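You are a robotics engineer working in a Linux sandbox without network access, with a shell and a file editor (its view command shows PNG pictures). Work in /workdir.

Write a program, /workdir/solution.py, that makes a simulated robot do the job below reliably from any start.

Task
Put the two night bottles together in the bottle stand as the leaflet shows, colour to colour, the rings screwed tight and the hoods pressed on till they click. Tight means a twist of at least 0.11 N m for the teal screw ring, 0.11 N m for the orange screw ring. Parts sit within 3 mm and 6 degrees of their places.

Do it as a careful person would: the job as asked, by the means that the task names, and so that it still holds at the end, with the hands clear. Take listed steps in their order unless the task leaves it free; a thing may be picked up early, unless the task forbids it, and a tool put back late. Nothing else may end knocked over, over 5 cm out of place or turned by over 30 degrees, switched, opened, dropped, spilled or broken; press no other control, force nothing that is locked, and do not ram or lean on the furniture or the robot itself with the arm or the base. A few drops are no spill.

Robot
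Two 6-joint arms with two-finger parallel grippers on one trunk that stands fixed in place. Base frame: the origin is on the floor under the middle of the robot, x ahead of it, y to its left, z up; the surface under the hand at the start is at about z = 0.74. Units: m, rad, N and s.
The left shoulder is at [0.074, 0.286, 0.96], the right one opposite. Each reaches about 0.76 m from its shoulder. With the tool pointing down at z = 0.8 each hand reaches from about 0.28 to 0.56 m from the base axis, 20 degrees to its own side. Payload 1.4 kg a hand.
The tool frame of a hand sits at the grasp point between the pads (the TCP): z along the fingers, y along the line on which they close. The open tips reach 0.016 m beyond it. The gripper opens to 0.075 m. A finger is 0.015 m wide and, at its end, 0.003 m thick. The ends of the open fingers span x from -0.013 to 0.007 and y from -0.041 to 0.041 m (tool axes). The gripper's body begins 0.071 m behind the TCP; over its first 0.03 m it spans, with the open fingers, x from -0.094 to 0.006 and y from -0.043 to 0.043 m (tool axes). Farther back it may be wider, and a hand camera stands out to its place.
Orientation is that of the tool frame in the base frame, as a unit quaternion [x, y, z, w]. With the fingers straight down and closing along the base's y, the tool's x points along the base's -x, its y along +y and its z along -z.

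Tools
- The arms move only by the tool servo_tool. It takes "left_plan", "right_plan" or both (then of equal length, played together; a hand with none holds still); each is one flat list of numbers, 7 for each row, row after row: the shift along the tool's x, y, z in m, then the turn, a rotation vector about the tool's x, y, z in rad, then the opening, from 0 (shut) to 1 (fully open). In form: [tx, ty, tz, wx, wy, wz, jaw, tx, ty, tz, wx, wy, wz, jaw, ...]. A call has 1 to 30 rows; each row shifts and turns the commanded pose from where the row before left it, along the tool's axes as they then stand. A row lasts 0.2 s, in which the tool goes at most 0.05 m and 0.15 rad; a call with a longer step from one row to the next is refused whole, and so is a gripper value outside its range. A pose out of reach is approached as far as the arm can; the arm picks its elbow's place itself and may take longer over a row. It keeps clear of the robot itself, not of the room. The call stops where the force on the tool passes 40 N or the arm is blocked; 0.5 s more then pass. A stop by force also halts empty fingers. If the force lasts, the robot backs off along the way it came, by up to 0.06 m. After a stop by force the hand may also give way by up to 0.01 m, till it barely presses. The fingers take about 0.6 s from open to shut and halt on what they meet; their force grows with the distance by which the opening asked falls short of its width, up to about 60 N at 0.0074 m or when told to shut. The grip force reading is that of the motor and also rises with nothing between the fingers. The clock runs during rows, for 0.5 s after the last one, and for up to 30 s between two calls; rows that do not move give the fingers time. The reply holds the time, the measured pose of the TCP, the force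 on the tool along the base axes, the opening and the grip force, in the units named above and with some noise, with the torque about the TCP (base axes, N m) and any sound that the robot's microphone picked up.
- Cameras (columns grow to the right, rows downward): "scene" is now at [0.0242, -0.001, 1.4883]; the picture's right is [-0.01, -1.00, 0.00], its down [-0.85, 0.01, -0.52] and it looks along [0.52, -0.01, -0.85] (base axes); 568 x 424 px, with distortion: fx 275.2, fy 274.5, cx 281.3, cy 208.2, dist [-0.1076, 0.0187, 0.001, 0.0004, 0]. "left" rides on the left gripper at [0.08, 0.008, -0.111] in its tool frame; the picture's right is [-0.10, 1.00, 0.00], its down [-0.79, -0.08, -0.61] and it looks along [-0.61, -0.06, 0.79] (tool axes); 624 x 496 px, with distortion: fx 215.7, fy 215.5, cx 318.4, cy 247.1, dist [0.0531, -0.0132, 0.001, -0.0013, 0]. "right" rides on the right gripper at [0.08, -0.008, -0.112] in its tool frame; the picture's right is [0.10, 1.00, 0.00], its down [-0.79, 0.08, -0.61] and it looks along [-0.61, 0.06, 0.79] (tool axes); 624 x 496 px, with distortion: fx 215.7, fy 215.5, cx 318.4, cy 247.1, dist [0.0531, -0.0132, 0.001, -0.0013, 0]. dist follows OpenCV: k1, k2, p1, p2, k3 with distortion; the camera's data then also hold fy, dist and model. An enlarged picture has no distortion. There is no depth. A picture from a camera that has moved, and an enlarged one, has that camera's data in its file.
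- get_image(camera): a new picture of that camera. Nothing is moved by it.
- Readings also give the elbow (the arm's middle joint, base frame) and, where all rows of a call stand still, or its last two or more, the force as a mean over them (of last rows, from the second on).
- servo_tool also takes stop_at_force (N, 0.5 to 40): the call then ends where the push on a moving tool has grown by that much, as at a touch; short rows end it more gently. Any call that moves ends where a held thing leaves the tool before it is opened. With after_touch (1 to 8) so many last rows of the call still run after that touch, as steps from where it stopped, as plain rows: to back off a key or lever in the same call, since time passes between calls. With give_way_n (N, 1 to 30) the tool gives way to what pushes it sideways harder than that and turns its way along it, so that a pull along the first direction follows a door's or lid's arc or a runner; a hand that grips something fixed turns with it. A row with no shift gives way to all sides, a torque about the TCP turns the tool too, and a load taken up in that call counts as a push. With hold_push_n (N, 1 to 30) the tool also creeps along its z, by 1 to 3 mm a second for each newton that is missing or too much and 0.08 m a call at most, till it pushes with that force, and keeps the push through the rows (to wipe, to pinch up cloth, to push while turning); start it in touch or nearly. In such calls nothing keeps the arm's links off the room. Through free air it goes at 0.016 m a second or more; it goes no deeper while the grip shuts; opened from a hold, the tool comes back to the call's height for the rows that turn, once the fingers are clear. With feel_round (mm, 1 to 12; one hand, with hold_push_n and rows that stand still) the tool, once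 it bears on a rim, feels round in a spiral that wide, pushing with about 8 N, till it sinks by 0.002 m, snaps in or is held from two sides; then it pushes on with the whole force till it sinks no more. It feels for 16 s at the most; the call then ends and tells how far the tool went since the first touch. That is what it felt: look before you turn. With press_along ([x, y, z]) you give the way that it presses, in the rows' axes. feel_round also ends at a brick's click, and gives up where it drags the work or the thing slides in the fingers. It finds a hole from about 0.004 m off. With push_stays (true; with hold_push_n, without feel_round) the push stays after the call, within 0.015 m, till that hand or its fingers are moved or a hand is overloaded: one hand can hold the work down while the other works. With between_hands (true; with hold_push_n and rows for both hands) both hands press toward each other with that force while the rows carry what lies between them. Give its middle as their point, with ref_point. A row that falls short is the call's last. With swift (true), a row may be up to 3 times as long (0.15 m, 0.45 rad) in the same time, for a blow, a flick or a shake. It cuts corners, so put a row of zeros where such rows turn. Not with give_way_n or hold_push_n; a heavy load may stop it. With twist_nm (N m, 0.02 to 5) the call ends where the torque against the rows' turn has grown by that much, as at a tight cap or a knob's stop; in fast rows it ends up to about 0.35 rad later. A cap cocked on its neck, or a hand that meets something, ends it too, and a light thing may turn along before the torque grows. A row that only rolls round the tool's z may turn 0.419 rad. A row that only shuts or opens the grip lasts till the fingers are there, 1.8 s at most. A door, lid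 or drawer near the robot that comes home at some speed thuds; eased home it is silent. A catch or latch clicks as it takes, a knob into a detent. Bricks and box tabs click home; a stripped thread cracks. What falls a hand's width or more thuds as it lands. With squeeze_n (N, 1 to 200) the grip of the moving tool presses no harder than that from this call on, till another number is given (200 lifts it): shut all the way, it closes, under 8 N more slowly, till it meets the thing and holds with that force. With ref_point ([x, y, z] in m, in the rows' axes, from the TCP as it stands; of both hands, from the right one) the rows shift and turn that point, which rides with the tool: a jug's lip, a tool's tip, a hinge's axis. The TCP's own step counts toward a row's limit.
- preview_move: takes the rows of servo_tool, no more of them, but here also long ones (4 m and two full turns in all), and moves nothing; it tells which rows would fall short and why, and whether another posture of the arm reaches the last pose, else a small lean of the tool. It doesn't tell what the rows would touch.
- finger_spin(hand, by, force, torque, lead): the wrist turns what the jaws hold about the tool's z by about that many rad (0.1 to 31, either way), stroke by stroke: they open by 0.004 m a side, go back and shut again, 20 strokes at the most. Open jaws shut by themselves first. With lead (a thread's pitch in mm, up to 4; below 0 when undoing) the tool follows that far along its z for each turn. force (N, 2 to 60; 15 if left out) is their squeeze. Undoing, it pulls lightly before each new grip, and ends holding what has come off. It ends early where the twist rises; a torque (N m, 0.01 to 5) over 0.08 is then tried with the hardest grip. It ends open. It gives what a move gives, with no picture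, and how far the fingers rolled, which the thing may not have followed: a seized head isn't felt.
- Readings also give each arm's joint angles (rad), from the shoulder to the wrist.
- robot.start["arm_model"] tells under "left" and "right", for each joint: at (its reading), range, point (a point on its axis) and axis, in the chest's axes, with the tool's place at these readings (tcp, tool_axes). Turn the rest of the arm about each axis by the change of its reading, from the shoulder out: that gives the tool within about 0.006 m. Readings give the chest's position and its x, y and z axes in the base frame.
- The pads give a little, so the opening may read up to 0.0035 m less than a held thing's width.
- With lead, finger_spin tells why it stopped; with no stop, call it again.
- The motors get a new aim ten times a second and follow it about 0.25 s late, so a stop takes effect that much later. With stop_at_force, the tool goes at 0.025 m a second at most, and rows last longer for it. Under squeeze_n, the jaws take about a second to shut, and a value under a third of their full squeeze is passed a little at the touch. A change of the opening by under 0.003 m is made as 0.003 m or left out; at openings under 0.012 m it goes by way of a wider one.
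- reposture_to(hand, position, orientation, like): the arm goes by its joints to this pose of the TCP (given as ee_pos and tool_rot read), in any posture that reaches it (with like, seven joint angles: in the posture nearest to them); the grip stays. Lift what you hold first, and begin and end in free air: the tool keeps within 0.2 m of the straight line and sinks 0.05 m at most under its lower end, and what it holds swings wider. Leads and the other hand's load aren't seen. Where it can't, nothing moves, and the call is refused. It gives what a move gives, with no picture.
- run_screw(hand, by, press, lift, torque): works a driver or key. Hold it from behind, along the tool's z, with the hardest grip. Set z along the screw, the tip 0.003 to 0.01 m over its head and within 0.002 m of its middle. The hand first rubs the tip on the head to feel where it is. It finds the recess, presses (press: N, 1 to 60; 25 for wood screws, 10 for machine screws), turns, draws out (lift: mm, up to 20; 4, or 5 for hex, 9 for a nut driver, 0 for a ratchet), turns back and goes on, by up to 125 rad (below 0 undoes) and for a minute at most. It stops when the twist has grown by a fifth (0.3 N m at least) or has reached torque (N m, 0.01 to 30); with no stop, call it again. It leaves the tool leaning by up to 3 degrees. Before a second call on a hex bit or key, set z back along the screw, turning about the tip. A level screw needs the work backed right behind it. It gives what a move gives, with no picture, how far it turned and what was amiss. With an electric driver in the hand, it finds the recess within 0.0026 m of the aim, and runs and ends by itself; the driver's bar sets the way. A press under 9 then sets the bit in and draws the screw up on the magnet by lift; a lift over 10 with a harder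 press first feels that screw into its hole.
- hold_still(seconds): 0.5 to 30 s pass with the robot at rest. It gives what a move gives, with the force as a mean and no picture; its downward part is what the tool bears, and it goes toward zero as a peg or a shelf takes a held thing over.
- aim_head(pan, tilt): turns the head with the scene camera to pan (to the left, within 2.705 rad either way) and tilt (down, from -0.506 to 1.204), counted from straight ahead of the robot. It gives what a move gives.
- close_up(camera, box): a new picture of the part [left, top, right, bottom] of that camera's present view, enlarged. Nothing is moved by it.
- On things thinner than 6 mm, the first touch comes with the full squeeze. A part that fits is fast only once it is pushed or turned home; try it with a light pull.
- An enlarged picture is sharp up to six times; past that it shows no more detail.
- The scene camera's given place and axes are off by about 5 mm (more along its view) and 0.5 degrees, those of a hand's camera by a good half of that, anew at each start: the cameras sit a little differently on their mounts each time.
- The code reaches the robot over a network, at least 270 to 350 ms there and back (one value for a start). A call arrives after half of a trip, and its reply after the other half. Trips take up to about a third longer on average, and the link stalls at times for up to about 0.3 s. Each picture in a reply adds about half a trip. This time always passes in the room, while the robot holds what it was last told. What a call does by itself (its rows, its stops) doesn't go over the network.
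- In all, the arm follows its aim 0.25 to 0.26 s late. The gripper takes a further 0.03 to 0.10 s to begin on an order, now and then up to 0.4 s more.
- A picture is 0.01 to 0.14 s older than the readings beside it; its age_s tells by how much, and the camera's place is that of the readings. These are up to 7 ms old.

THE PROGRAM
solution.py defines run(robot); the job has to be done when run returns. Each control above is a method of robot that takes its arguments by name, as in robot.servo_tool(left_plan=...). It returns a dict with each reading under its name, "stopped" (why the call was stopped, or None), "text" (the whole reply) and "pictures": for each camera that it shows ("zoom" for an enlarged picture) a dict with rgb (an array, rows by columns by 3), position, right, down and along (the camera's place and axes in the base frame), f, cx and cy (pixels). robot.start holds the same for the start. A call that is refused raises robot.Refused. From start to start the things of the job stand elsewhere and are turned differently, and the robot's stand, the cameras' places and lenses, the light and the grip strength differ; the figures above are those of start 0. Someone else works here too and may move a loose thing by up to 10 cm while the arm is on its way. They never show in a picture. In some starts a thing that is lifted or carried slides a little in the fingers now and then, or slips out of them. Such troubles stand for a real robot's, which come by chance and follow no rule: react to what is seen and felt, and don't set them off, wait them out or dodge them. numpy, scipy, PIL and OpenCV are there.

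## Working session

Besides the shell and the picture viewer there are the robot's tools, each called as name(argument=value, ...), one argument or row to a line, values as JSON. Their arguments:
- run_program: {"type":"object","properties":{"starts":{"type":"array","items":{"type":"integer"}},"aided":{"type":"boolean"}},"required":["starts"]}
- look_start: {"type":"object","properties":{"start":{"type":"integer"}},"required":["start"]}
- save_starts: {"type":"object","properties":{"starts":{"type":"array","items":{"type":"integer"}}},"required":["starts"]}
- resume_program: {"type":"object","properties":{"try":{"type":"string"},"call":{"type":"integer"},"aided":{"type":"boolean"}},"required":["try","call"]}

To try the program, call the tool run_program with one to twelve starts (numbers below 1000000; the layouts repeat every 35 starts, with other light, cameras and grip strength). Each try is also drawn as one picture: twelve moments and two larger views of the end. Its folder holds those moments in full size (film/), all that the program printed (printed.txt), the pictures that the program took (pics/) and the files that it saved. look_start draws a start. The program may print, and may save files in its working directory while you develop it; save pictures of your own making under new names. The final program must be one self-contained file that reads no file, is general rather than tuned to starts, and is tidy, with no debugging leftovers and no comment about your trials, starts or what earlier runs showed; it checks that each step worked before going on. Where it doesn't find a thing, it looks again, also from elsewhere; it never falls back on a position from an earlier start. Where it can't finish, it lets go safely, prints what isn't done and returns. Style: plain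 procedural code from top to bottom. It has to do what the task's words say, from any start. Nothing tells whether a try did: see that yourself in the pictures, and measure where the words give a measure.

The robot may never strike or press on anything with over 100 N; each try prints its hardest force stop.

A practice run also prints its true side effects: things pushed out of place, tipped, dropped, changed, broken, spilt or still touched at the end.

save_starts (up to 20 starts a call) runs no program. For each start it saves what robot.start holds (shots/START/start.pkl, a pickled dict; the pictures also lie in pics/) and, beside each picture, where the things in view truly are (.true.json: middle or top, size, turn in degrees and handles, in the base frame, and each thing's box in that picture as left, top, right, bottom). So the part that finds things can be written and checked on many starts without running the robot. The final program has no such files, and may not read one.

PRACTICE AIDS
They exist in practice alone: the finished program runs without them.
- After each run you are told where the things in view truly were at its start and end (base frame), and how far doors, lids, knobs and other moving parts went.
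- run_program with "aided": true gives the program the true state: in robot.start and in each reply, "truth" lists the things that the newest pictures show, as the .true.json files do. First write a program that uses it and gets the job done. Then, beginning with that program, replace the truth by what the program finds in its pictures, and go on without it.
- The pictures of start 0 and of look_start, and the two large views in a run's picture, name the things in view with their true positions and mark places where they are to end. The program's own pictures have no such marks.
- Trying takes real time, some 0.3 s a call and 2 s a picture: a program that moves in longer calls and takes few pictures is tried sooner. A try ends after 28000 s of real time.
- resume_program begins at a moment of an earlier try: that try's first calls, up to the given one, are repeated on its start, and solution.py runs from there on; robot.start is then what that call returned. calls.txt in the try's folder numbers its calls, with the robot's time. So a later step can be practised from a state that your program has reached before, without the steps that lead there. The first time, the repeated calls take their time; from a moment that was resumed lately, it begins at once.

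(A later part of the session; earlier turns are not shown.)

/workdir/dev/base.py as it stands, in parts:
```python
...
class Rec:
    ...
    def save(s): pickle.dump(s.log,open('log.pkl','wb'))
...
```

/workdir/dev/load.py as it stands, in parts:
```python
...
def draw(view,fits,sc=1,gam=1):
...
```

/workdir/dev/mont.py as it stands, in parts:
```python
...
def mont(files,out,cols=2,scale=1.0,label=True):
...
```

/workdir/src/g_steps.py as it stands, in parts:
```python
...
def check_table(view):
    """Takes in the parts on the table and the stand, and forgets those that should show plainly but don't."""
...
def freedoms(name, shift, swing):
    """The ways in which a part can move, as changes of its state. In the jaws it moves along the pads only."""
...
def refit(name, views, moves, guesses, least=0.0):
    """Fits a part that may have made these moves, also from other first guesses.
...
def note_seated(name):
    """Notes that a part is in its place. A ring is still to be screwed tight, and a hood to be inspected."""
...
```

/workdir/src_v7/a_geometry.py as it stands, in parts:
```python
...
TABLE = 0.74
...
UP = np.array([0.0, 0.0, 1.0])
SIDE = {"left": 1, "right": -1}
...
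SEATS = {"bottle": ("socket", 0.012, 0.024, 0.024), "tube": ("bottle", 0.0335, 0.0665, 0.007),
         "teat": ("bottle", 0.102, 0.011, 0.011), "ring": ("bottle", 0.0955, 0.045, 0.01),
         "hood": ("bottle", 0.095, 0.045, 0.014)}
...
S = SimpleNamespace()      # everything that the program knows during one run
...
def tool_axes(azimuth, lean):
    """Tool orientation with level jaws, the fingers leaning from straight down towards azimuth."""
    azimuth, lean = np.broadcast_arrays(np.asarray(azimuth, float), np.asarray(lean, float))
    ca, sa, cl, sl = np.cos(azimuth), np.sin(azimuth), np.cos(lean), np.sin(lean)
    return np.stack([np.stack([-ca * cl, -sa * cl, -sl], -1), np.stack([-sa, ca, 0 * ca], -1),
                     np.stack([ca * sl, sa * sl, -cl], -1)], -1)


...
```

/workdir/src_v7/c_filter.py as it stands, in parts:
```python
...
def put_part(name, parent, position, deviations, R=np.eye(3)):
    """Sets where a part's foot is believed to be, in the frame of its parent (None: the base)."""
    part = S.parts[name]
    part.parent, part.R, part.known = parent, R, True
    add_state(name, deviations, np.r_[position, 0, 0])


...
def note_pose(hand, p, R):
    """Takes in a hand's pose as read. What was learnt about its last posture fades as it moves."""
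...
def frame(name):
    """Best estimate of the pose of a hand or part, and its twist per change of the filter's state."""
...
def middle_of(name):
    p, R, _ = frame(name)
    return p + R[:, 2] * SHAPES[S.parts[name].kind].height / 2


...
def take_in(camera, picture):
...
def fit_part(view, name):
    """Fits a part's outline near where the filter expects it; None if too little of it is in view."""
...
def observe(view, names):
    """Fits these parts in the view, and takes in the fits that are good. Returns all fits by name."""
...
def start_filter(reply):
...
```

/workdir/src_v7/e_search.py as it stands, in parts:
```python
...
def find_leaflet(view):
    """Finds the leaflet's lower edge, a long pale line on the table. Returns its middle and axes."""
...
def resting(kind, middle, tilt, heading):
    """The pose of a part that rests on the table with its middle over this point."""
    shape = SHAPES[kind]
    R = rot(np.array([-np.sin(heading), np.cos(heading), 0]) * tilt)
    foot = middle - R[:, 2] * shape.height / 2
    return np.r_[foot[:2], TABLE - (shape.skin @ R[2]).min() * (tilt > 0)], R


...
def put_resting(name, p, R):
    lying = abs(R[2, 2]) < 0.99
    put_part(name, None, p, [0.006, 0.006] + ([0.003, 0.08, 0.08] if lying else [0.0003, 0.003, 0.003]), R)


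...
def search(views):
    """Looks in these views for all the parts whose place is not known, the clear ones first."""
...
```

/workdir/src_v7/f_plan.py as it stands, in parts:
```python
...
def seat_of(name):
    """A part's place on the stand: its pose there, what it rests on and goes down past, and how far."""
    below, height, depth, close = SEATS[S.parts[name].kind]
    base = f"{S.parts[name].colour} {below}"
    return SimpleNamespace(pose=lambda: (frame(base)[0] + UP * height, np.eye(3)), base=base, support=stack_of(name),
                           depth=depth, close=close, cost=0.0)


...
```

```bash
cd /workdir && cat dev/mont.py | head -30; cat dev/devrun.py; cat dev/resume.json; python - <<'E'
from PIL import Image, ImageDraw
d='runs/048_start218/pics/'
n=['708_zoom','714_left','717_right','718_zoom','719_zoom','728_zoom','729_zoom','740_zoom','741_zoom','755_right','761_zoom','765_zoom','769_zoom','786_scene','789_zoom','790_zoom','792_right','795_zoom','803_zoom','808_zoom']
W,H=400,318
M=Image.new('RGB',(W*5,H*4))
for i,k in enumerate(n):
    im=Image.open(d+k+'.png').convert('RGB').resize((W,H)); ImageDraw.Draw(im).text((4,4),k,fill=(255,255,0)); M.paste(im,((i%5)*W,(i//5)*H))
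M.save('/tmp/m218.png')
E
```

```text
import sys,cv2,numpy as np
def mont(files,out,cols=2,scale=1.0,label=True):
    ims=[cv2.imread(f) if isinstance(f,str) else f for f in files]
    ims=[cv2.resize(i,None,fx=scale,fy=scale,interpolation=cv2.INTER_CUBIC if scale>1 else cv2.INTER_AREA) for i in ims]
    h=max(i.shape[0] for i in ims); w=max(i.shape[1] for i in ims)
    rows=(len(ims)+cols-1)//cols
    M=np.zeros((rows*h,cols*w,3),np.uint8)
    for k,i in enumerate(ims):
        r,c=divmod(k,cols); M[r*h:r*h+i.shape[0],c*w:c*w+i.shape[1]]=i
        if label and isinstance(files[k],str): cv2.putText(M,files[k].split('/')[-1][:-4],(c*w+3,r*h+12),0,0.4,(0,255,255),1)
    cv2.imwrite(out,M)
if __name__=='__main__':
    mont(sys.argv[4:],sys.argv[1],int(sys.argv[2]),float(sys.argv[3]))
"""development wrapper: the real program plus logging, overlays and checkpoints"""
import sys,traceback,builtins;sys.path.insert(0,'/workdir/dev')
import load
from load import *
G=load.__dict__
LOG=None
def log(*a):
    LOG.write(f'#{S.robot.n} '+' '.join(str(x) for x in a)+'\n');LOG.flush()
class Log:
    def __init__(s,robot,n=0): s.r=robot;s.start=robot.start;s.Refused=robot.Refused;s.n=n;s.truth=robot.start.get('truth');s.f=open('texts.txt','w')
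    def __getattr__(s,name):
        def f(**k):
            s.n+=1
            r=getattr(s.r,name)(**k)
            if r.get('truth'): s.truth=r['truth']
            s.f.write(f"#{s.n} {name} { {a:(b if not a.endswith('_plan') else (len(b)//7,np.round(np.reshape(b,(-1,7))[:,:6].sum(0),4).tolist(),b[-1])) for a,b in k.items()} }\n{r['text']}\n\n");s.f.flush()
            extra=[l for l in r['text'].split('\n') if l and not l.startswith(('left_','right_','time_s','chest','head','left joints','right joints'))]
            if extra and name not in('get_image','close_up'): log('  TEXT',' '.join(extra)[:260])
            return r
        return f
mm=lambda v:np.round(np.asarray(v)*1000,1).tolist()
def checkpoint(tag=''):
    d={k:v for k,v in S.__dict__.items() if k not in('robot','whole')}
    d['reply']={k:v for k,v in d['reply'].items() if k!='pictures'}
    d['whole']={c:SimpleNamespace(**{k:x for k,x in v.__dict__.items() if k not in('rgb','gx','gy','maps','free','off_plates')}) for c,v in S.whole.items()}
    pickle.dump(d,open(f'state_{S.robot.n}.pkl','wb'));log('CHECKPOINT',tag,'t',S.reply['time_s'],'cpu %.0f'%time.process_time())
def terr(n):
    if not S.robot.truth or not located(n): return ''
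    c=middle_of(n);T=[t for t in S.robot.truth if t['name'].split()[-1]==S.parts[n].kind]
    if not T: return ''
    t=min(T,key=lambda t:np.linalg.norm(c-t['centre']));return 'true %s t%d est-true %s'%(np.round(np.array(t['centre'])*1000).astype(int).tolist(),t['tilt'],mm(c-t['centre']))
def wrap(name,before=None,after=None):
    f=G[name]
    def g(*a,**k):
        if before: before(*a,**k)
        r=f(*a,**k)
        if after: after(r,*a,**k)
        return r
    G[name]=g
def st(h):
    r=S.reply;return 'F %s T %s o %s/%s'%(np.round(r.get(h+'_mean force',r[h+'_ft_force']),1).tolist(),r[h+'_ft_torque'],r[h+'_opening'],r[h+'_gripper_force'])
last={}
def obs_after(f,view,names):
    last['f']=f
    if not hasattr(view,'tag'): view.tag=S.robot.n if not any(v is view for v in last.get('views',[])) else S.robot.n-len(last['views'])+1+[v is view for v in last['views']].index(True);view.fits={}
    view.fits.update(f)
    if not last.get('quiet'): cv2.imwrite(f'o{view.tag:03d}.jpg',draw(view,view.fits))
def fs(views=None):
    F=[getattr(v,'fits',{}) for v in last['views']] if views is None else [last['f']]
    return ' | '.join(' '.join('%s:%.2f/%d%s'%(n[0]+n.split()[1][:3],f.quality,f.surprise,'' if f.good else '!') for n,f in fits.items()) for fits in F)
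def state():
    d={k:v for k,v in S.__dict__.items() if k not in('robot','whole')}
    d['reply']={k:v for k,v in d['reply'].items() if k!='pictures'}
    return d
def cal(n):
    if os.path.exists('/workdir/dev/CAL'):
        V=[{k:(x.astype(np.float16) if k=='rgb' else x) for k,x in v.__dict__.items() if k not in('gx','gy','fits')} for v in last['views']]
        pickle.dump((n,state(),V,S.robot.truth),open(f'cal_{S.robot.n:03d}.pkl','wb'))
def inst():
    wrap('observe',after=obs_after)
    wrap('close_views',after=lambda r,h,n:last.update(views=r,fits=[]))
    def looked(r,h,n,*a):
        for v in last['views']:
            f=fit_part(v,n)
            if f and hasattr(v,'fits'): v.fits[n]=f
            if hasattr(v,'fits'): cv2.imwrite(f'o{v.tag:03d}.jpg',draw(v,v.fits))
        log(' look',r,n,fs(),'x',mm(S.x[S.block[n]][:3]) if S.parts[n].parent else '',np.round(np.degrees(S.x[S.block[n]][3:]),1).tolist(),terr(n));cal(n)
    wrap('look_closely',after=looked)
    wrap('refit',before=lambda *a:last.update(quiet=1),after=lambda *a:last.update(quiet=0))
    wrap('watch',after=lambda r,h,n:log(' watch',S.arms[OTHER[h]].watching))
    wrap('press_home',after=lambda r,h:log('  pressed',mm(frame(h)[0]),st(h),S.clicks))
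    wrap('observe_all',after=lambda f,v,n:last.update(f=f))
    wrap('check_table',after=lambda r,v:log(' check',v.camera,fs(1),'missing',missing() if len(missing())<12 else 'all'))
    wrap('search',after=lambda r,v:log(' search',v[0].camera,'missing',missing()))
    wrap('accept',after=lambda r,n,*a:log('  found',n,mm(middle_of(n)),'tilt %d'%np.degrees(np.arccos(frame(n)[1][2,2])),terr(n)))
    wrap('observe_fingers',after=lambda f,v:log(' fingers',v.camera,f,mm(S.x[S.block[v.camera+' camera']])))
    wrap('next_step',before=lambda:checkpoint('next '+still_to_do()[0]))
    wrap('seat',before=lambda n,c:log('seat',n,'cost %.1f'%c.cost))
    wrap('inspect',before=lambda n:log('inspect',n),after=lambda r,n:log('inspected',n,fs(1),terr(n)))
    wrap('put_down',before=lambda n,*a:log('put_down',n))
    wrap('pick',before=lambda n,p:log('pick',n,p.hand,p.grip,'lean',round(np.degrees(GRIPS[p.grip][3][p.index[0]])),'az',p.index[1]*10,'cost %.1f'%p.cost,'open',mm(p.opening)))
    wrap('plan_strokes',after=lambda r,n:log('strokes',n,r.hand,np.round(np.degrees([GRIPS['ring'][3][r.lean],r.start,r.sweep]))))
    wrap('travel',after=lambda r,h,p,R:log(' travel',h,mm(p),'miss',mm(p-frame(h)[0]),st(h)))
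    wrap('approach',after=lambda r,h,goal,way,end,stride,**k:log('  appr',mm(end),r,'miss',mm(goal()[0]+way*end-frame(h)[0]),'rot %.1f'%np.degrees(np.linalg.norm(rotvec(goal()[1]@frame(h)[1].T))),st(h)))
    wrap('set_jaws',after=lambda r,h,w,**k:log('  jaws',mm(w),st(h)))
    wrap('press',after=lambda r,h,f:log('  press',mm(frame(h)[0]),st(h)))
    wrap('unload',before=lambda h:log('  unload from',mm(frame(h)[0]),st(h)),after=lambda r,h:log('  unloaded',mm(frame(h)[0]),st(h)))
    wrap('bear_down',after=lambda r,h,f:log('  bear %.0f'%f,mm(frame(h)[0]),st(h)))
    wrap('rise',after=lambda r,h,*a:log('  rise',st(h)))
    def pr(*a): log('PRINT',*a);builtins.print(f'#{S.robot.n}',*a)
    G['print']=pr
def inject(seed):
    rng=np.random.default_rng(seed);todo={f'{rng.choice(COLOURS)} {k}' for k in SEATS};f=G['bring']
    def bring(hand,name,carry):
        if name not in todo: return f(hand,name,carry)
        todo.discard(name);goal,place=carry.goal,carry.place
        G['go_over'](hand,*goal(),place.depth+0.015);G['watch'](hand,name);G['look_closely'](hand,name,0.003,0.08,place.support)
        gap=rng.uniform(place.close+0.006,place.depth+0.035);off=np.r_[rng.normal(0,0.002,2),0]*(gap>place.depth)
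        G['approach'](hand,lambda:(goal()[0]+off,goal()[1]),UP,gap,0.012)
        log('DROP',name,'gap',mm(gap),'off',mm(off))
        G['set_jaws'](hand,GRIPS[S.parts[name].grip][1]+0.01,rest=2);G['set_jaws'](hand,0,rest=3)
        raise Setback('practice drop of the '+name)
    G['bring']=bring
def run(robot):
    global LOG
    LOG=open('log.txt','w');inst()
    if os.path.exists('/workdir/dev/INJECT'): inject(int(os.getcwd().split('_start')[-1]))
    s=os.getcwd().split('_start')[-1];cfg=json.load(open('/workdir/dev/resume.json')) if os.path.exists('/workdir/dev/resume.json') else {}
    try:
        if robot.start['time_s']>0.5:
            r,n,*opt=cfg[s];S.__dict__.update(pickle.load(open(f'/workdir/runs/{r}/state_{n}.pkl','rb')));S.robot=Log(robot,n)
            if opt:
                S.robot.n=opt[0]['n'];note_reply(robot.start)
                for h in SIDE: S.arms[h].command=S.arms[h].read;S.arms[h].astray=True
                if 'drop' in opt[0]:
                    h=[h for h in SIDE if held_by(h)][0];nudge(h,np.array(opt[0]['drop']),step=0.005)
                    set_jaws(h,0.062,rest=2);set_jaws(h,0,rest=3)
                exec(opt[0].get('exec','back_off()'),G)
                if 'until' in opt[0]:
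                    f=G['still_to_do'];G['still_to_do']=lambda:[] if getattr(S.parts[opt[0]['until']],opt[0].get('flag','seated')) else ([] if S.robot.n>opt[0]['n']+170 else f())
            sv=S.surveyed;G['start_filter']=lambda r:None;G['get_ready']=lambda:setattr(S,'surveyed',sv);G['run'](S.robot)
        else:
            S.robot=Log(robot);G['run'](S.robot)
    except Exception:
        log(traceback.format_exc());builtins.print(traceback.format_exc()[-600:])
    log('END t',S.reply['time_s'],'cpu %.0f'%time.process_time())
{"136": ["044_start136", 618, {"n": 677, "exec": "\nS.arms['left'].jaw=0.0;S.arms['right'].watching=True\nunload('left');set_jaws('left',0.0633,rest=4)\nput_part('orange ring','orange bottle',UP*SEATS['ring'][1],[0.0005]*3+[0.005]*2)\nrise('left',0.05)\nwhole_view('left');whole_view('right')\nlook_closely('left','orange ring',0.002,0.09,stack_of('orange ring'))\nS.surveyed=True\n", "until": "orange ring", "flag": "done"}]}
```

View /tmp/m218.png

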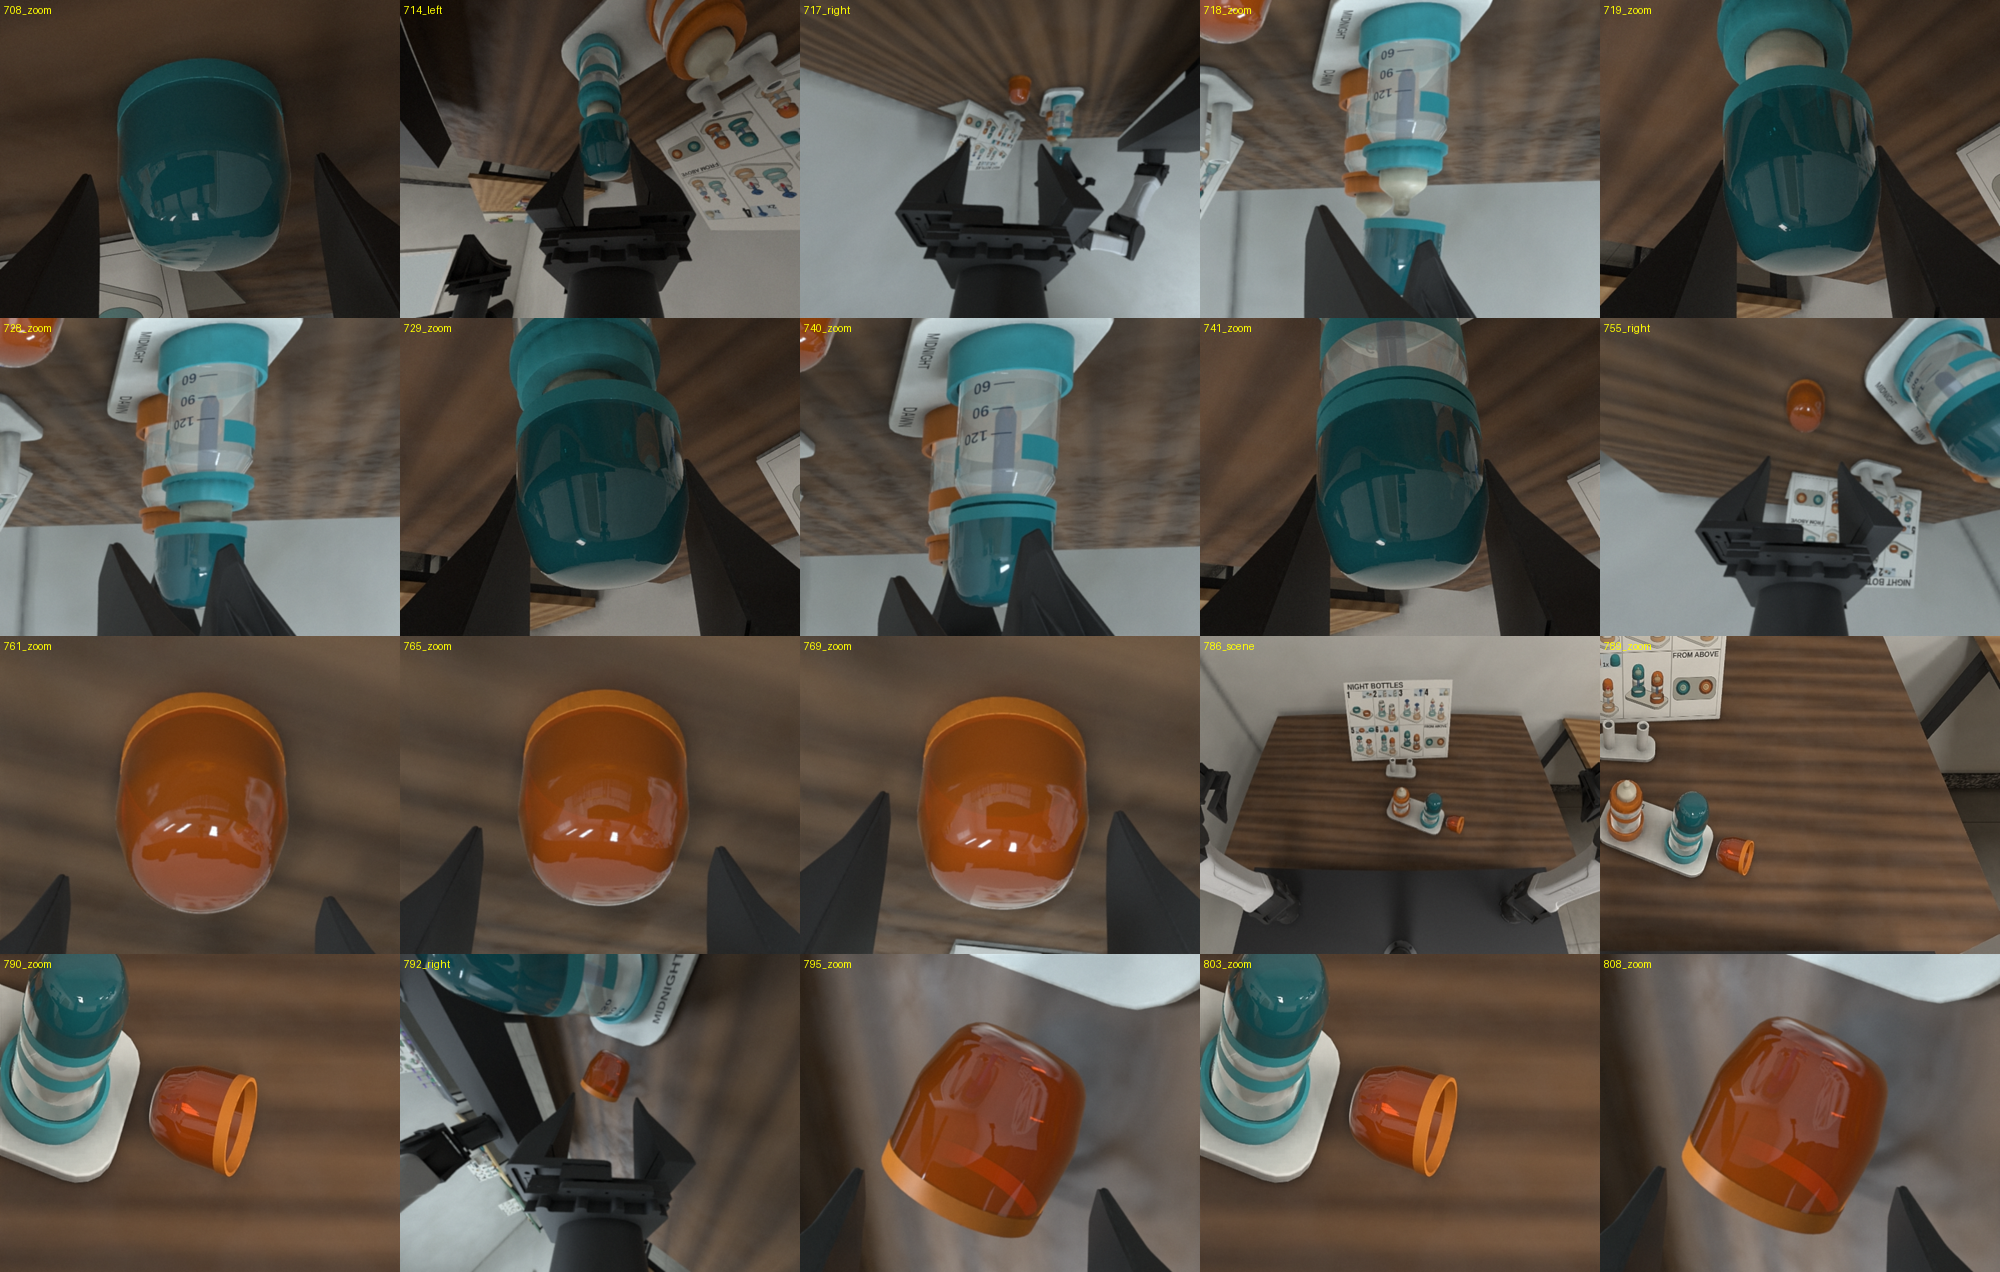

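```bash
cd /workdir && cat dev/load.py; cat runs/048_start218/pics/795_zoom.json; echo; cat runs/048_start218/pics/790_zoom.json; echo; ls runs/048_start218/pics | grep png | head -60 | tr '\n' ' '; sed -n 1,110p runs/048_start218/calls.txt | tr '\n' ';'; ls shots | tr '\n' ' '
```

```text
import glob,pickle,json,sys,time,os
exec(compile(''.join(open(f).read() for f in sorted(glob.glob('/workdir/src/*.py'))),'/tmp/sol_all.py','exec'))
open('/tmp/sol_all.py','w').write(''.join(open(f).read() for f in sorted(glob.glob('/workdir/src/*.py'))))
np.set_printoptions(precision=4,suppress=True,linewidth=170)
cv2.setNumThreads(1)
def truth_parts(T,sx=.056,sy=.006):
    out={};cnt={}
    for t in T:
        k=t['name'].split()[-1];c=np.array([*t['centre'][:2],.74])
        if k=='stand':
            a=np.radians(t['yaw']);u=np.array([np.cos(a),np.sin(a),0]);w=np.array([-u[1],u[0],0])
            out['orange socket']=c+u*sx+w*sy;out['teal socket']=c-u*sx+w*sy
        elif k in PROFILES and not t['tilt']:
            col=t['name'].split()[0]
            if col not in COLOURS: col=COLOURS[cnt.get(k,0)];cnt[k]=cnt.get(k,0)+1
            out[f'{col} {k}']=c
    return out
def draw(view,fits,sc=1,gam=1):
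    im=cv2.resize((255*(view.rgb[...,::-1]/255)**gam).astype(np.uint8),None,fx=sc,fy=sc,interpolation=cv2.INTER_CUBIC)
    for n,f in fits.items():
        col=(0,255,0) if getattr(f,'good',True) else (0,0,255)
        for u in (f.uv+.5)*sc-.5:
            if np.all(abs(u)<5000): cv2.circle(im,(int(u[0]*16),int(u[1]*16)),9,col,-1,cv2.LINE_AA,4)
        u=f.uv.max(0)*sc;cv2.putText(im,'%.2f %d'%(f.quality,getattr(f,'surprise',0)),(int(np.clip(u[0]-30,0,im.shape[1]-70)),int(np.clip(u[1]+10,12,im.shape[0]-3))),0,.42,(0,255,255),1)
    return im
{"position": [0.4502, -0.161, 0.9055], "right": [0.7707, -0.1426, -0.6211], "down": [0.1535, -0.9044, 0.3979], "along": [-0.6185, -0.402, -0.6752], "f": 836.8, "cx": 274.9, "cy": 457.2, "age_s": 0.043}
{"position": [0.0243, 0.0001, 1.4884], "right": [0.0012, -1.0, 0.0], "down": [-0.8519, -0.001, -0.5238], "along": [0.5238, 0.0006, -0.8519], "f": 1811.0, "cx": -183.7, "cy": -31.3, "age_s": 0.044}
000_left.png 000_right.png 000_scene.png 003_zoom.png 006_zoom.png 009_scene.png 010_zoom.png 011_zoom.png 012_zoom.png 015_left.png 017_zoom.png 022_zoom.png 027_zoom.png 037_left.png 040_right.png 041_zoom.png 042_zoom.png 051_zoom.png 052_zoom.png 064_scene.png 065_zoom.png 066_zoom.png 067_zoom.png 070_left.png 072_right.png 074_zoom.png 075_zoom.png 086_zoom.png 087_zoom.png 099_scene.png 100_zoom.png 101_zoom.png 102_zoom.png 105_left.png 106_zoom.png 122_scene.png 123_zoom.png 124_zoom.png 125_zoom.png 127_right.png 131_zoom.png 134_zoom.png 139_zoom.png 153_right.png 155_left.png 156_zoom.png 157_zoom.png 165_zoom.png 166_zoom.png 179_zoom.png 180_zoom.png 183_zoom.png 184_zoom.png 189_left.png 192_zoom.png 196_zoom.png 201_zoom.png 209_left.png 211_right.png 212_zoom.png 1 1.3 s aim_head;2 3.4 s servo_tool;3 3.8 s close_up;4 7.8 s servo_tool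;5 8.2 s close_up;6 10.6 s servo_tool;7 12.7 s servo_tool;8 13.1 s get_image;9 13.8 s close_up;10 14.3 s close_up;11 14.8 s close_up;12 25.4 s servo_tool;13 25.8 s get_image;14 28.5 s servo_tool;15 28.9 s close_up;16 31.5 s servo_tool;17 33.7 s servo_tool;18 35.6 s servo_tool;19 36.0 s close_up;20 38.4 s servo_tool;21 40.5 s servo_tool;22 42.5 s servo_tool;23 43.0 s close_up;24 45.1 s servo_tool;25 47.0 s servo_tool;26 48.9 s servo_tool;27 52.0 s servo_tool;28 55.0 s servo_tool;29 58.7 s servo_tool;30 59.0 s get_image;31 64.0 s servo_tool;32 64.4 s get_image;33 65.2 s close_up;34 65.8 s close_up;35 69.1 s servo_tool;36 71.4 s servo_tool;37 73.6 s servo_tool;38 75.9 s servo_tool;39 78.2 s servo_tool;40 80.5 s servo_tool;41 80.8 s close_up;42 81.4 s close_up;43 85.1 s servo_tool;44 87.2 s servo_tool;45 89.7 s servo_tool;46 91.1 s servo_tool;47 95.2 s servo_tool;48 96.4 s reposture_to;49 103.0 s servo_tool;50 103.4 s get_image;51 104.1 s close_up;52 104.6 s close_up;53 105.2 s close_up;54 112.9 s servo_tool;55 113.2 s get_image;56 118.5 s servo_tool;57 118.9 s get_image;58 119.7 s close_up;59 120.3 s close_up;60 123.9 s servo_tool;61 126.1 s servo_tool;62 128.4 s servo_tool;63 130.7 s servo_tool;64 133.0 s servo_tool;65 135.3 s servo_tool;66 137.4 s servo_tool;67 139.2 s servo_tool;68 139.6 s close_up;69 140.2 s close_up;70 143.5 s servo_tool;71 145.3 s servo_tool;72 147.0 s servo_tool;73 149.0 s servo_tool;74 151.6 s servo_tool;75 153.0 s servo_tool;76 157.3 s servo_tool;77 164.3 s servo_tool;78 164.7 s get_image;79 165.3 s close_up;80 165.8 s close_up;81 166.4 s close_up;82 180.9 s servo_tool;83 181.2 s get_image;84 181.8 s close_up;85 184.8 s servo_tool;86 187.1 s servo_tool;87 189.3 s servo_tool;88 191.6 s servo_tool;89 193.9 s servo_tool;90 196.2 s servo_tool;91 198.4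 s servo_tool;92 200.8 s servo_tool;93 202.9 s servo_tool;94 204.9 s servo_tool;95 206.8 s servo_tool;96 209.2 s servo_tool;97 213.2 s servo_tool;98 213.6 s get_image;99 214.3 s close_up;100 214.8 s close_up;101 215.4 s close_up;102 222.2 s servo_tool;103 222.6 s get_image;104 225.2 s servo_tool;105 227.1 s servo_tool;106 227.5 s close_up;107 230.9 s servo_tool;108 233.2 s servo_tool;109 233.7 s close_up;110 236.9 s servo_tool;0 1 10 11 12 13 14 15 16 17 18 19 2 20 21 22 23 24 25 26 27 28 29 3 30 31 32 33 34 4 5 6 7 8 9 
```

save_starts(
  starts=[218],
)

```text
shots/218: start.pkl, pics/000_scene.true.json, pics/000_right.true.json, pics/000_left.true.json
```

```bash
cd /workdir && python dev/mont.py /tmp/m218b.png 5 0.62 $(for k in 027_zoom 037_left 041_zoom 042_zoom 051_zoom 052_zoom 064_scene 066_zoom 070_left 074_zoom 075_zoom 086_zoom 087_zoom 099_scene 101_zoom 102_zoom 105_left 106_zoom 122_scene 123_zoom; do echo runs/048_start218/pics/$k.png; done)
cat > dev/h218.py <<'E'
import sys;sys.path.insert(0,'/workdir/dev')
from load import *
from mont import mont
D='/workdir/runs/048_start218/pics/'
def pic(k):
    p=json.load(open(D+k+'.json'));p['rgb']=cv2.imread(D+k+'.png')[...,::-1].copy();return p
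start_filter(pickle.load(open('/workdir/shots/218/start.pkl','rb')))
for h in SIDE: note_pose(h,np.array([0.25,0.5*SIDE[h],1.0]),tool_axes(0,0))
S.leaflet=find_leaflet(take_in('scene',pic('786_scene')))
for c,xy in (('teal',(0.362,-0.110)),('orange',(0.402,-0.005))):
    put_resting(c+' socket',np.r_[xy,TABLE],np.eye(3))
    for k in SEATS:
        if (c,k)!=('orange','hood'):
            n=f'{c} {k}';put_part(n,seat_of(n).base,UP*SEATS[k][1],[.001]*5);note_seated(n)
tiles=[take_in('scene',pic(k+'_zoom')) for k in('787','788','789')]
for t in tiles: check_table(t)
search(tiles)
n='orange hood';print(middle_of(n),frame(n)[1][:,2])
v=take_in('scene',pic('790_zoom'));f=fit_part(v,n);ims=[draw(v,{n:f})];print(f.quality,f.surprise)
check_table(v);print(middle_of(n),frame(n)[1][:,2])
v=take_in('right',pic('792_right'));f=fit_part(v,n);ims+=[draw(v,{n:f})];print(f.quality,f.surprise)
check_table(v);print(middle_of(n),frame(n)[1][:,2])
v=take_in('right',pic('795_zoom'));f=fit_part(v,n);ims+=[draw(v,{n:f})];print(f.quality,f.surprise)
m=freedoms(n,0.003,0.08);print(refit(n,[v],m,2*np.r_[m,-m]));print(middle_of(n),frame(n)[1][:,2])
f=fit_part(v,n);ims+=[draw(v,{n:f})];print(f.quality,f.surprise)
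mont(ims,'/tmp/h218.png',2)
E
python dev/h218.py
```

```text
[ 0.3403 -0.2005  0.7691] [0.2961 0.9551 0.0059]
0.6265808816647979 2.681683569370487
[ 0.34   -0.1997  0.769 ] [0.2886 0.9572 0.0216]
0.3786407766990291 1.517041988504296
[ 0.3403 -0.1994  0.769 ] [0.2886 0.9572 0.0219]
0.1566204880828312 5.136190432802973
0.0
[ 0.3403 -0.1994  0.769 ] [0.2886 0.9572 0.0219]
0.1566204880828312 5.136190432802973
```

View /tmp/m218b.png

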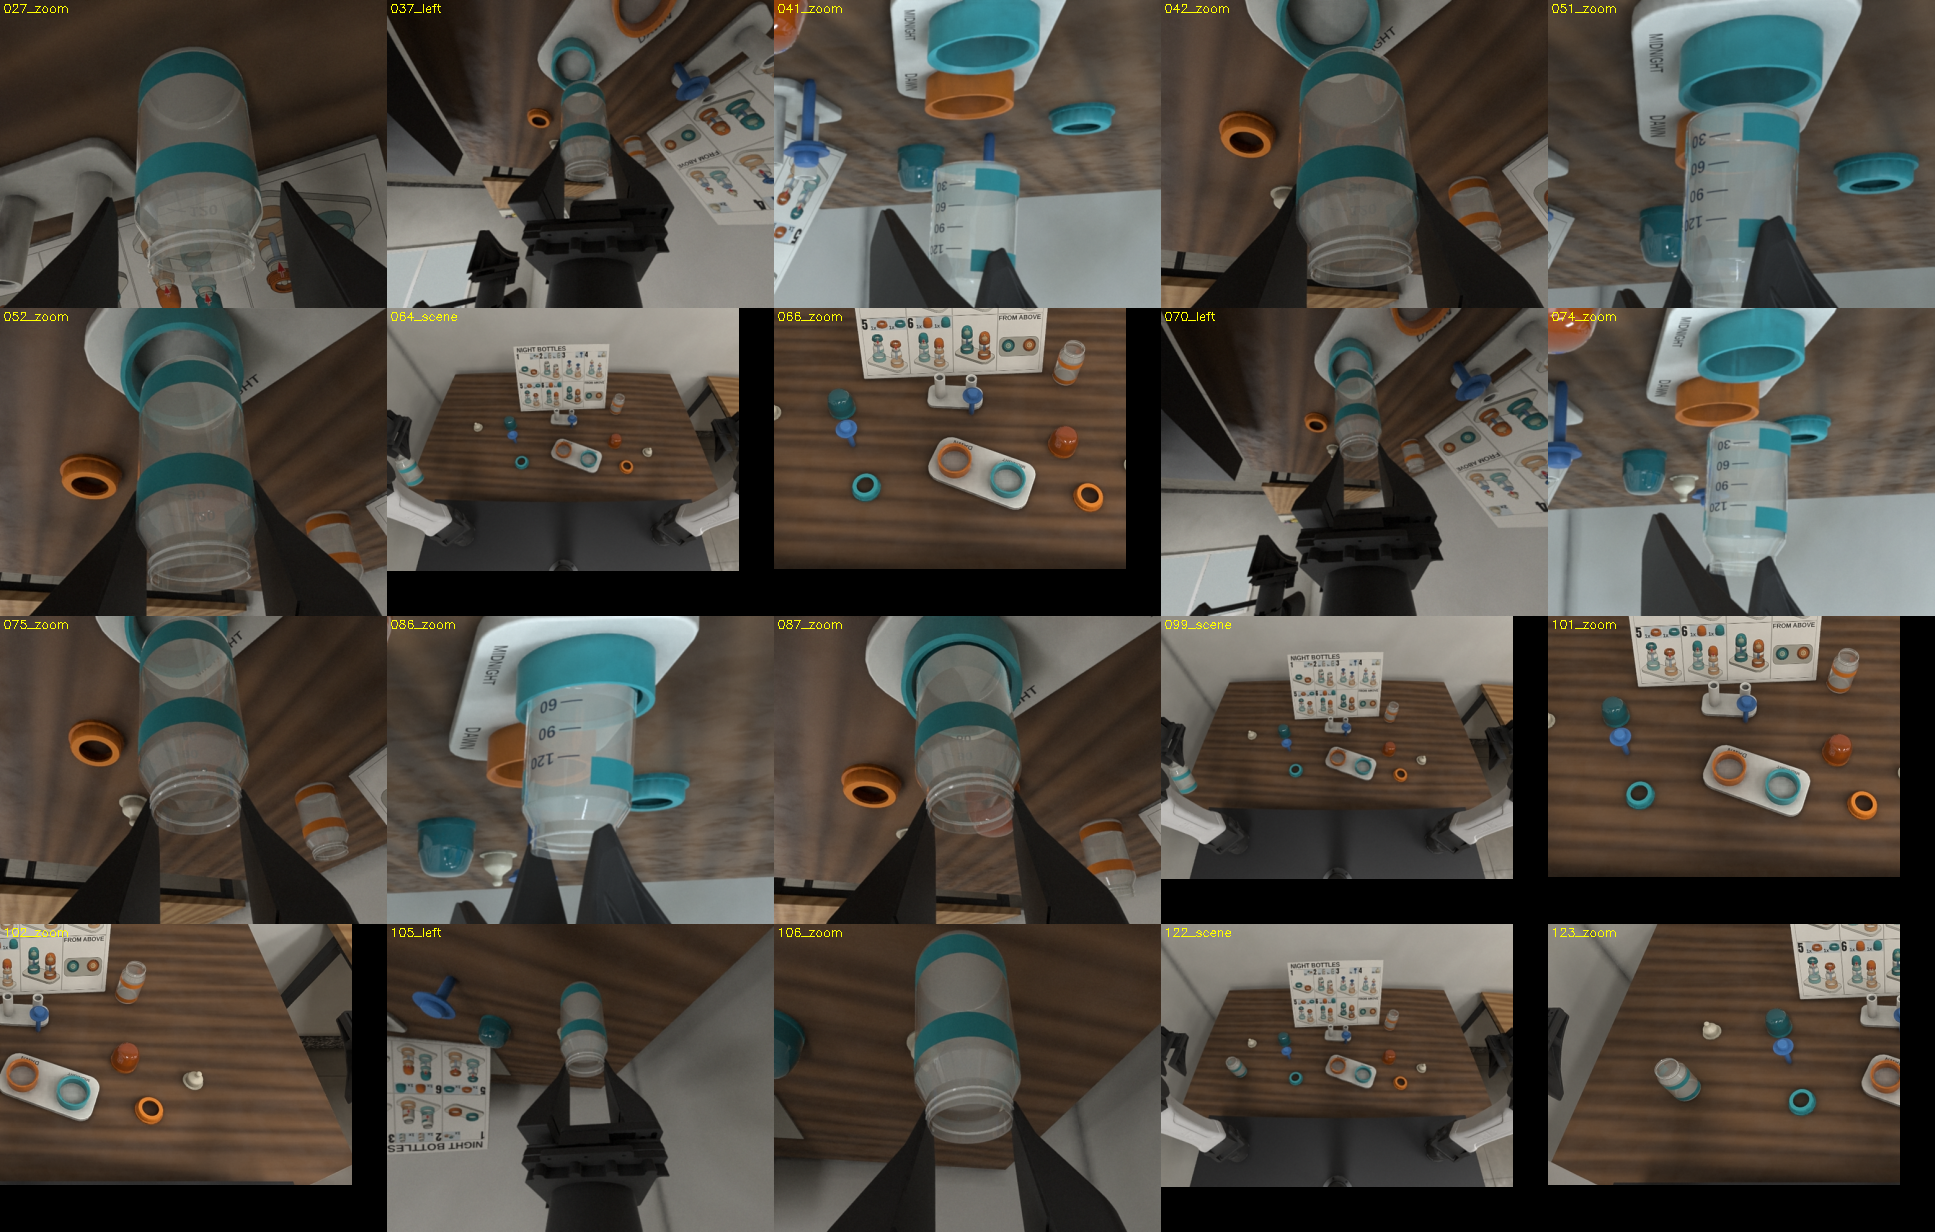

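View /tmp/h218.png

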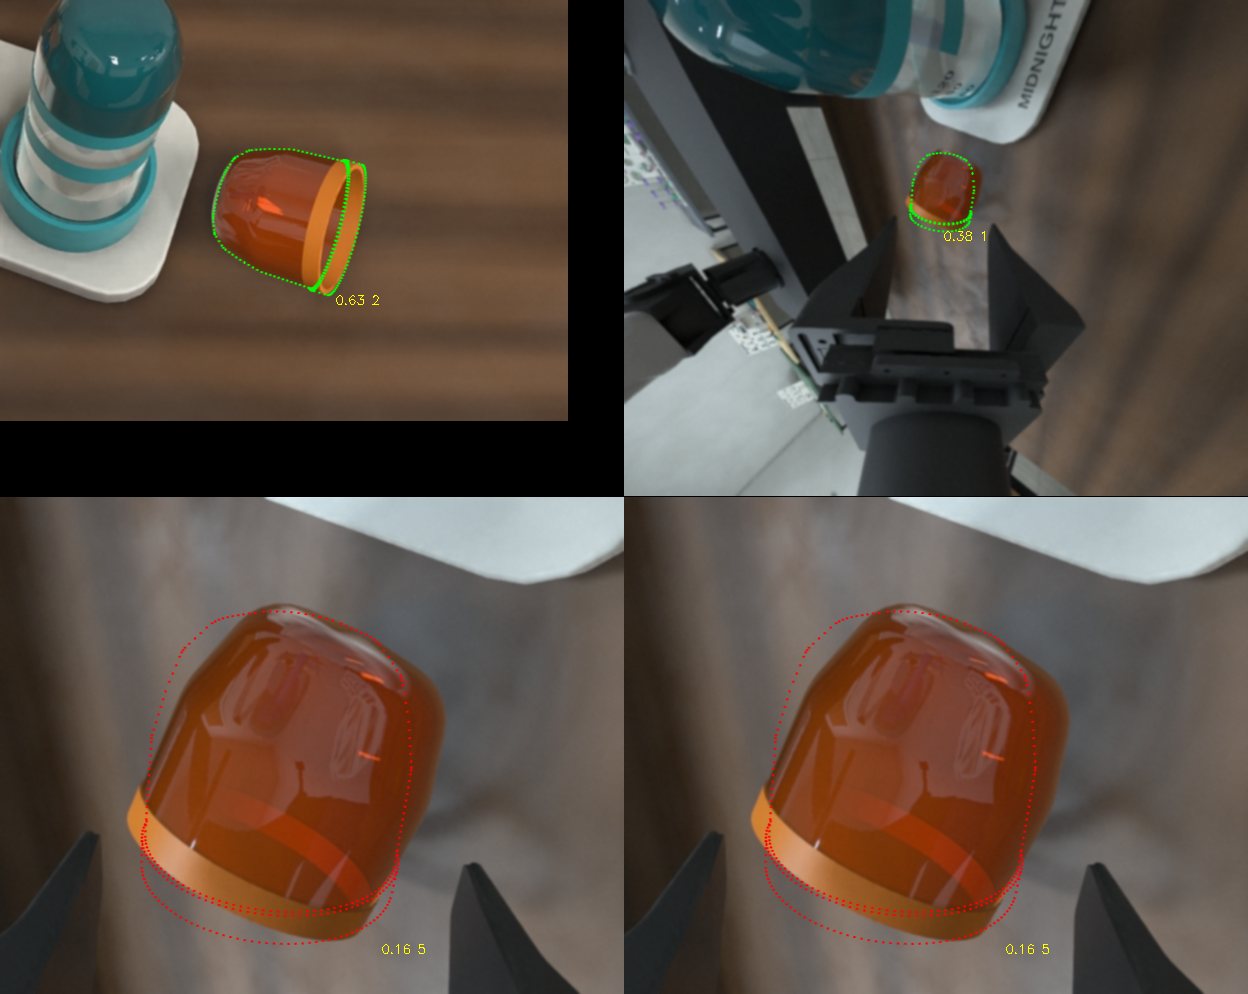

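```bash
cd /workdir && cat > dev/h218b.py <<'E'
exec(open('/workdir/dev/h218.py').read().split("n='orange hood'")[0])
n='orange hood';mid=middle_of(n);ims=[]
for cam,k in (('scene','789_zoom'),('scene','790_zoom'),('right','792_right'),('right','795_zoom')):
    v=take_in(cam,pic(k));before=S.x.copy(),S.P.copy();out=[];best=None
    for h in range(25,110,6):
        S.x,S.P=before[0].copy(),before[1].copy()
        put_resting(n,*resting('hood',mid,np.radians(92),np.radians(h)))
        f=fit_part(v,n);observe(v,[n]);f=fit_part(v,n);a=frame(n)[1][:,2]
        out.append('%d>%d %.2f'%(h,np.degrees(np.arctan2(a[1],a[0])),f.quality))
        if best is None or f.quality>best.quality: best=f
    S.x,S.P=before;print(k,' | '.join(out));ims.append(draw(v,{n:best}))
mont(ims,'/tmp/h218.png',2)
E
python dev/h218b.py
```

```text
789_zoom 25>24 0.34 | 31>30 0.31 | 37>36 0.36 | 43>48 0.42 | 49>49 0.35 | 55>52 0.33 | 61>61 0.62 | 67>71 0.88 | 73>72 0.90 | 79>73 0.88 | 85>76 0.88 | 91>89 0.41 | 97>96 0.44 | 103>102 0.41 | 109>106 0.39
790_zoom 25>24 0.17 | 31>30 0.16 | 37>37 0.21 | 43>43 0.19 | 49>49 0.19 | 55>55 0.22 | 61>61 0.38 | 67>72 0.65 | 73>74 0.73 | 79>73 0.64 | 85>85 0.30 | 91>91 0.25 | 97>97 0.23 | 103>103 0.21 | 109>109 0.18
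792_right 25>27 0.31 | 31>35 0.34 | 37>45 0.52 | 43>49 0.52 | 49>51 0.53 | 55>54 0.52 | 61>58 0.54 | 67>61 0.55 | 73>72 0.36 | 79>75 0.36 | 85>85 0.33 | 91>91 0.31 | 97>97 0.31 | 103>103 0.27 | 109>109 0.28
795_zoom 25>24 0.16 | 31>30 0.17 | 37>37 0.21 | 43>43 0.22 | 49>49 0.29 | 55>55 0.35 | 61>61 0.24 | 67>67 0.18 | 73>73 0.19 | 79>79 0.16 | 85>85 0.16 | 91>91 0.16 | 97>97 0.14 | 103>103 0.13 | 109>109 0.13
```

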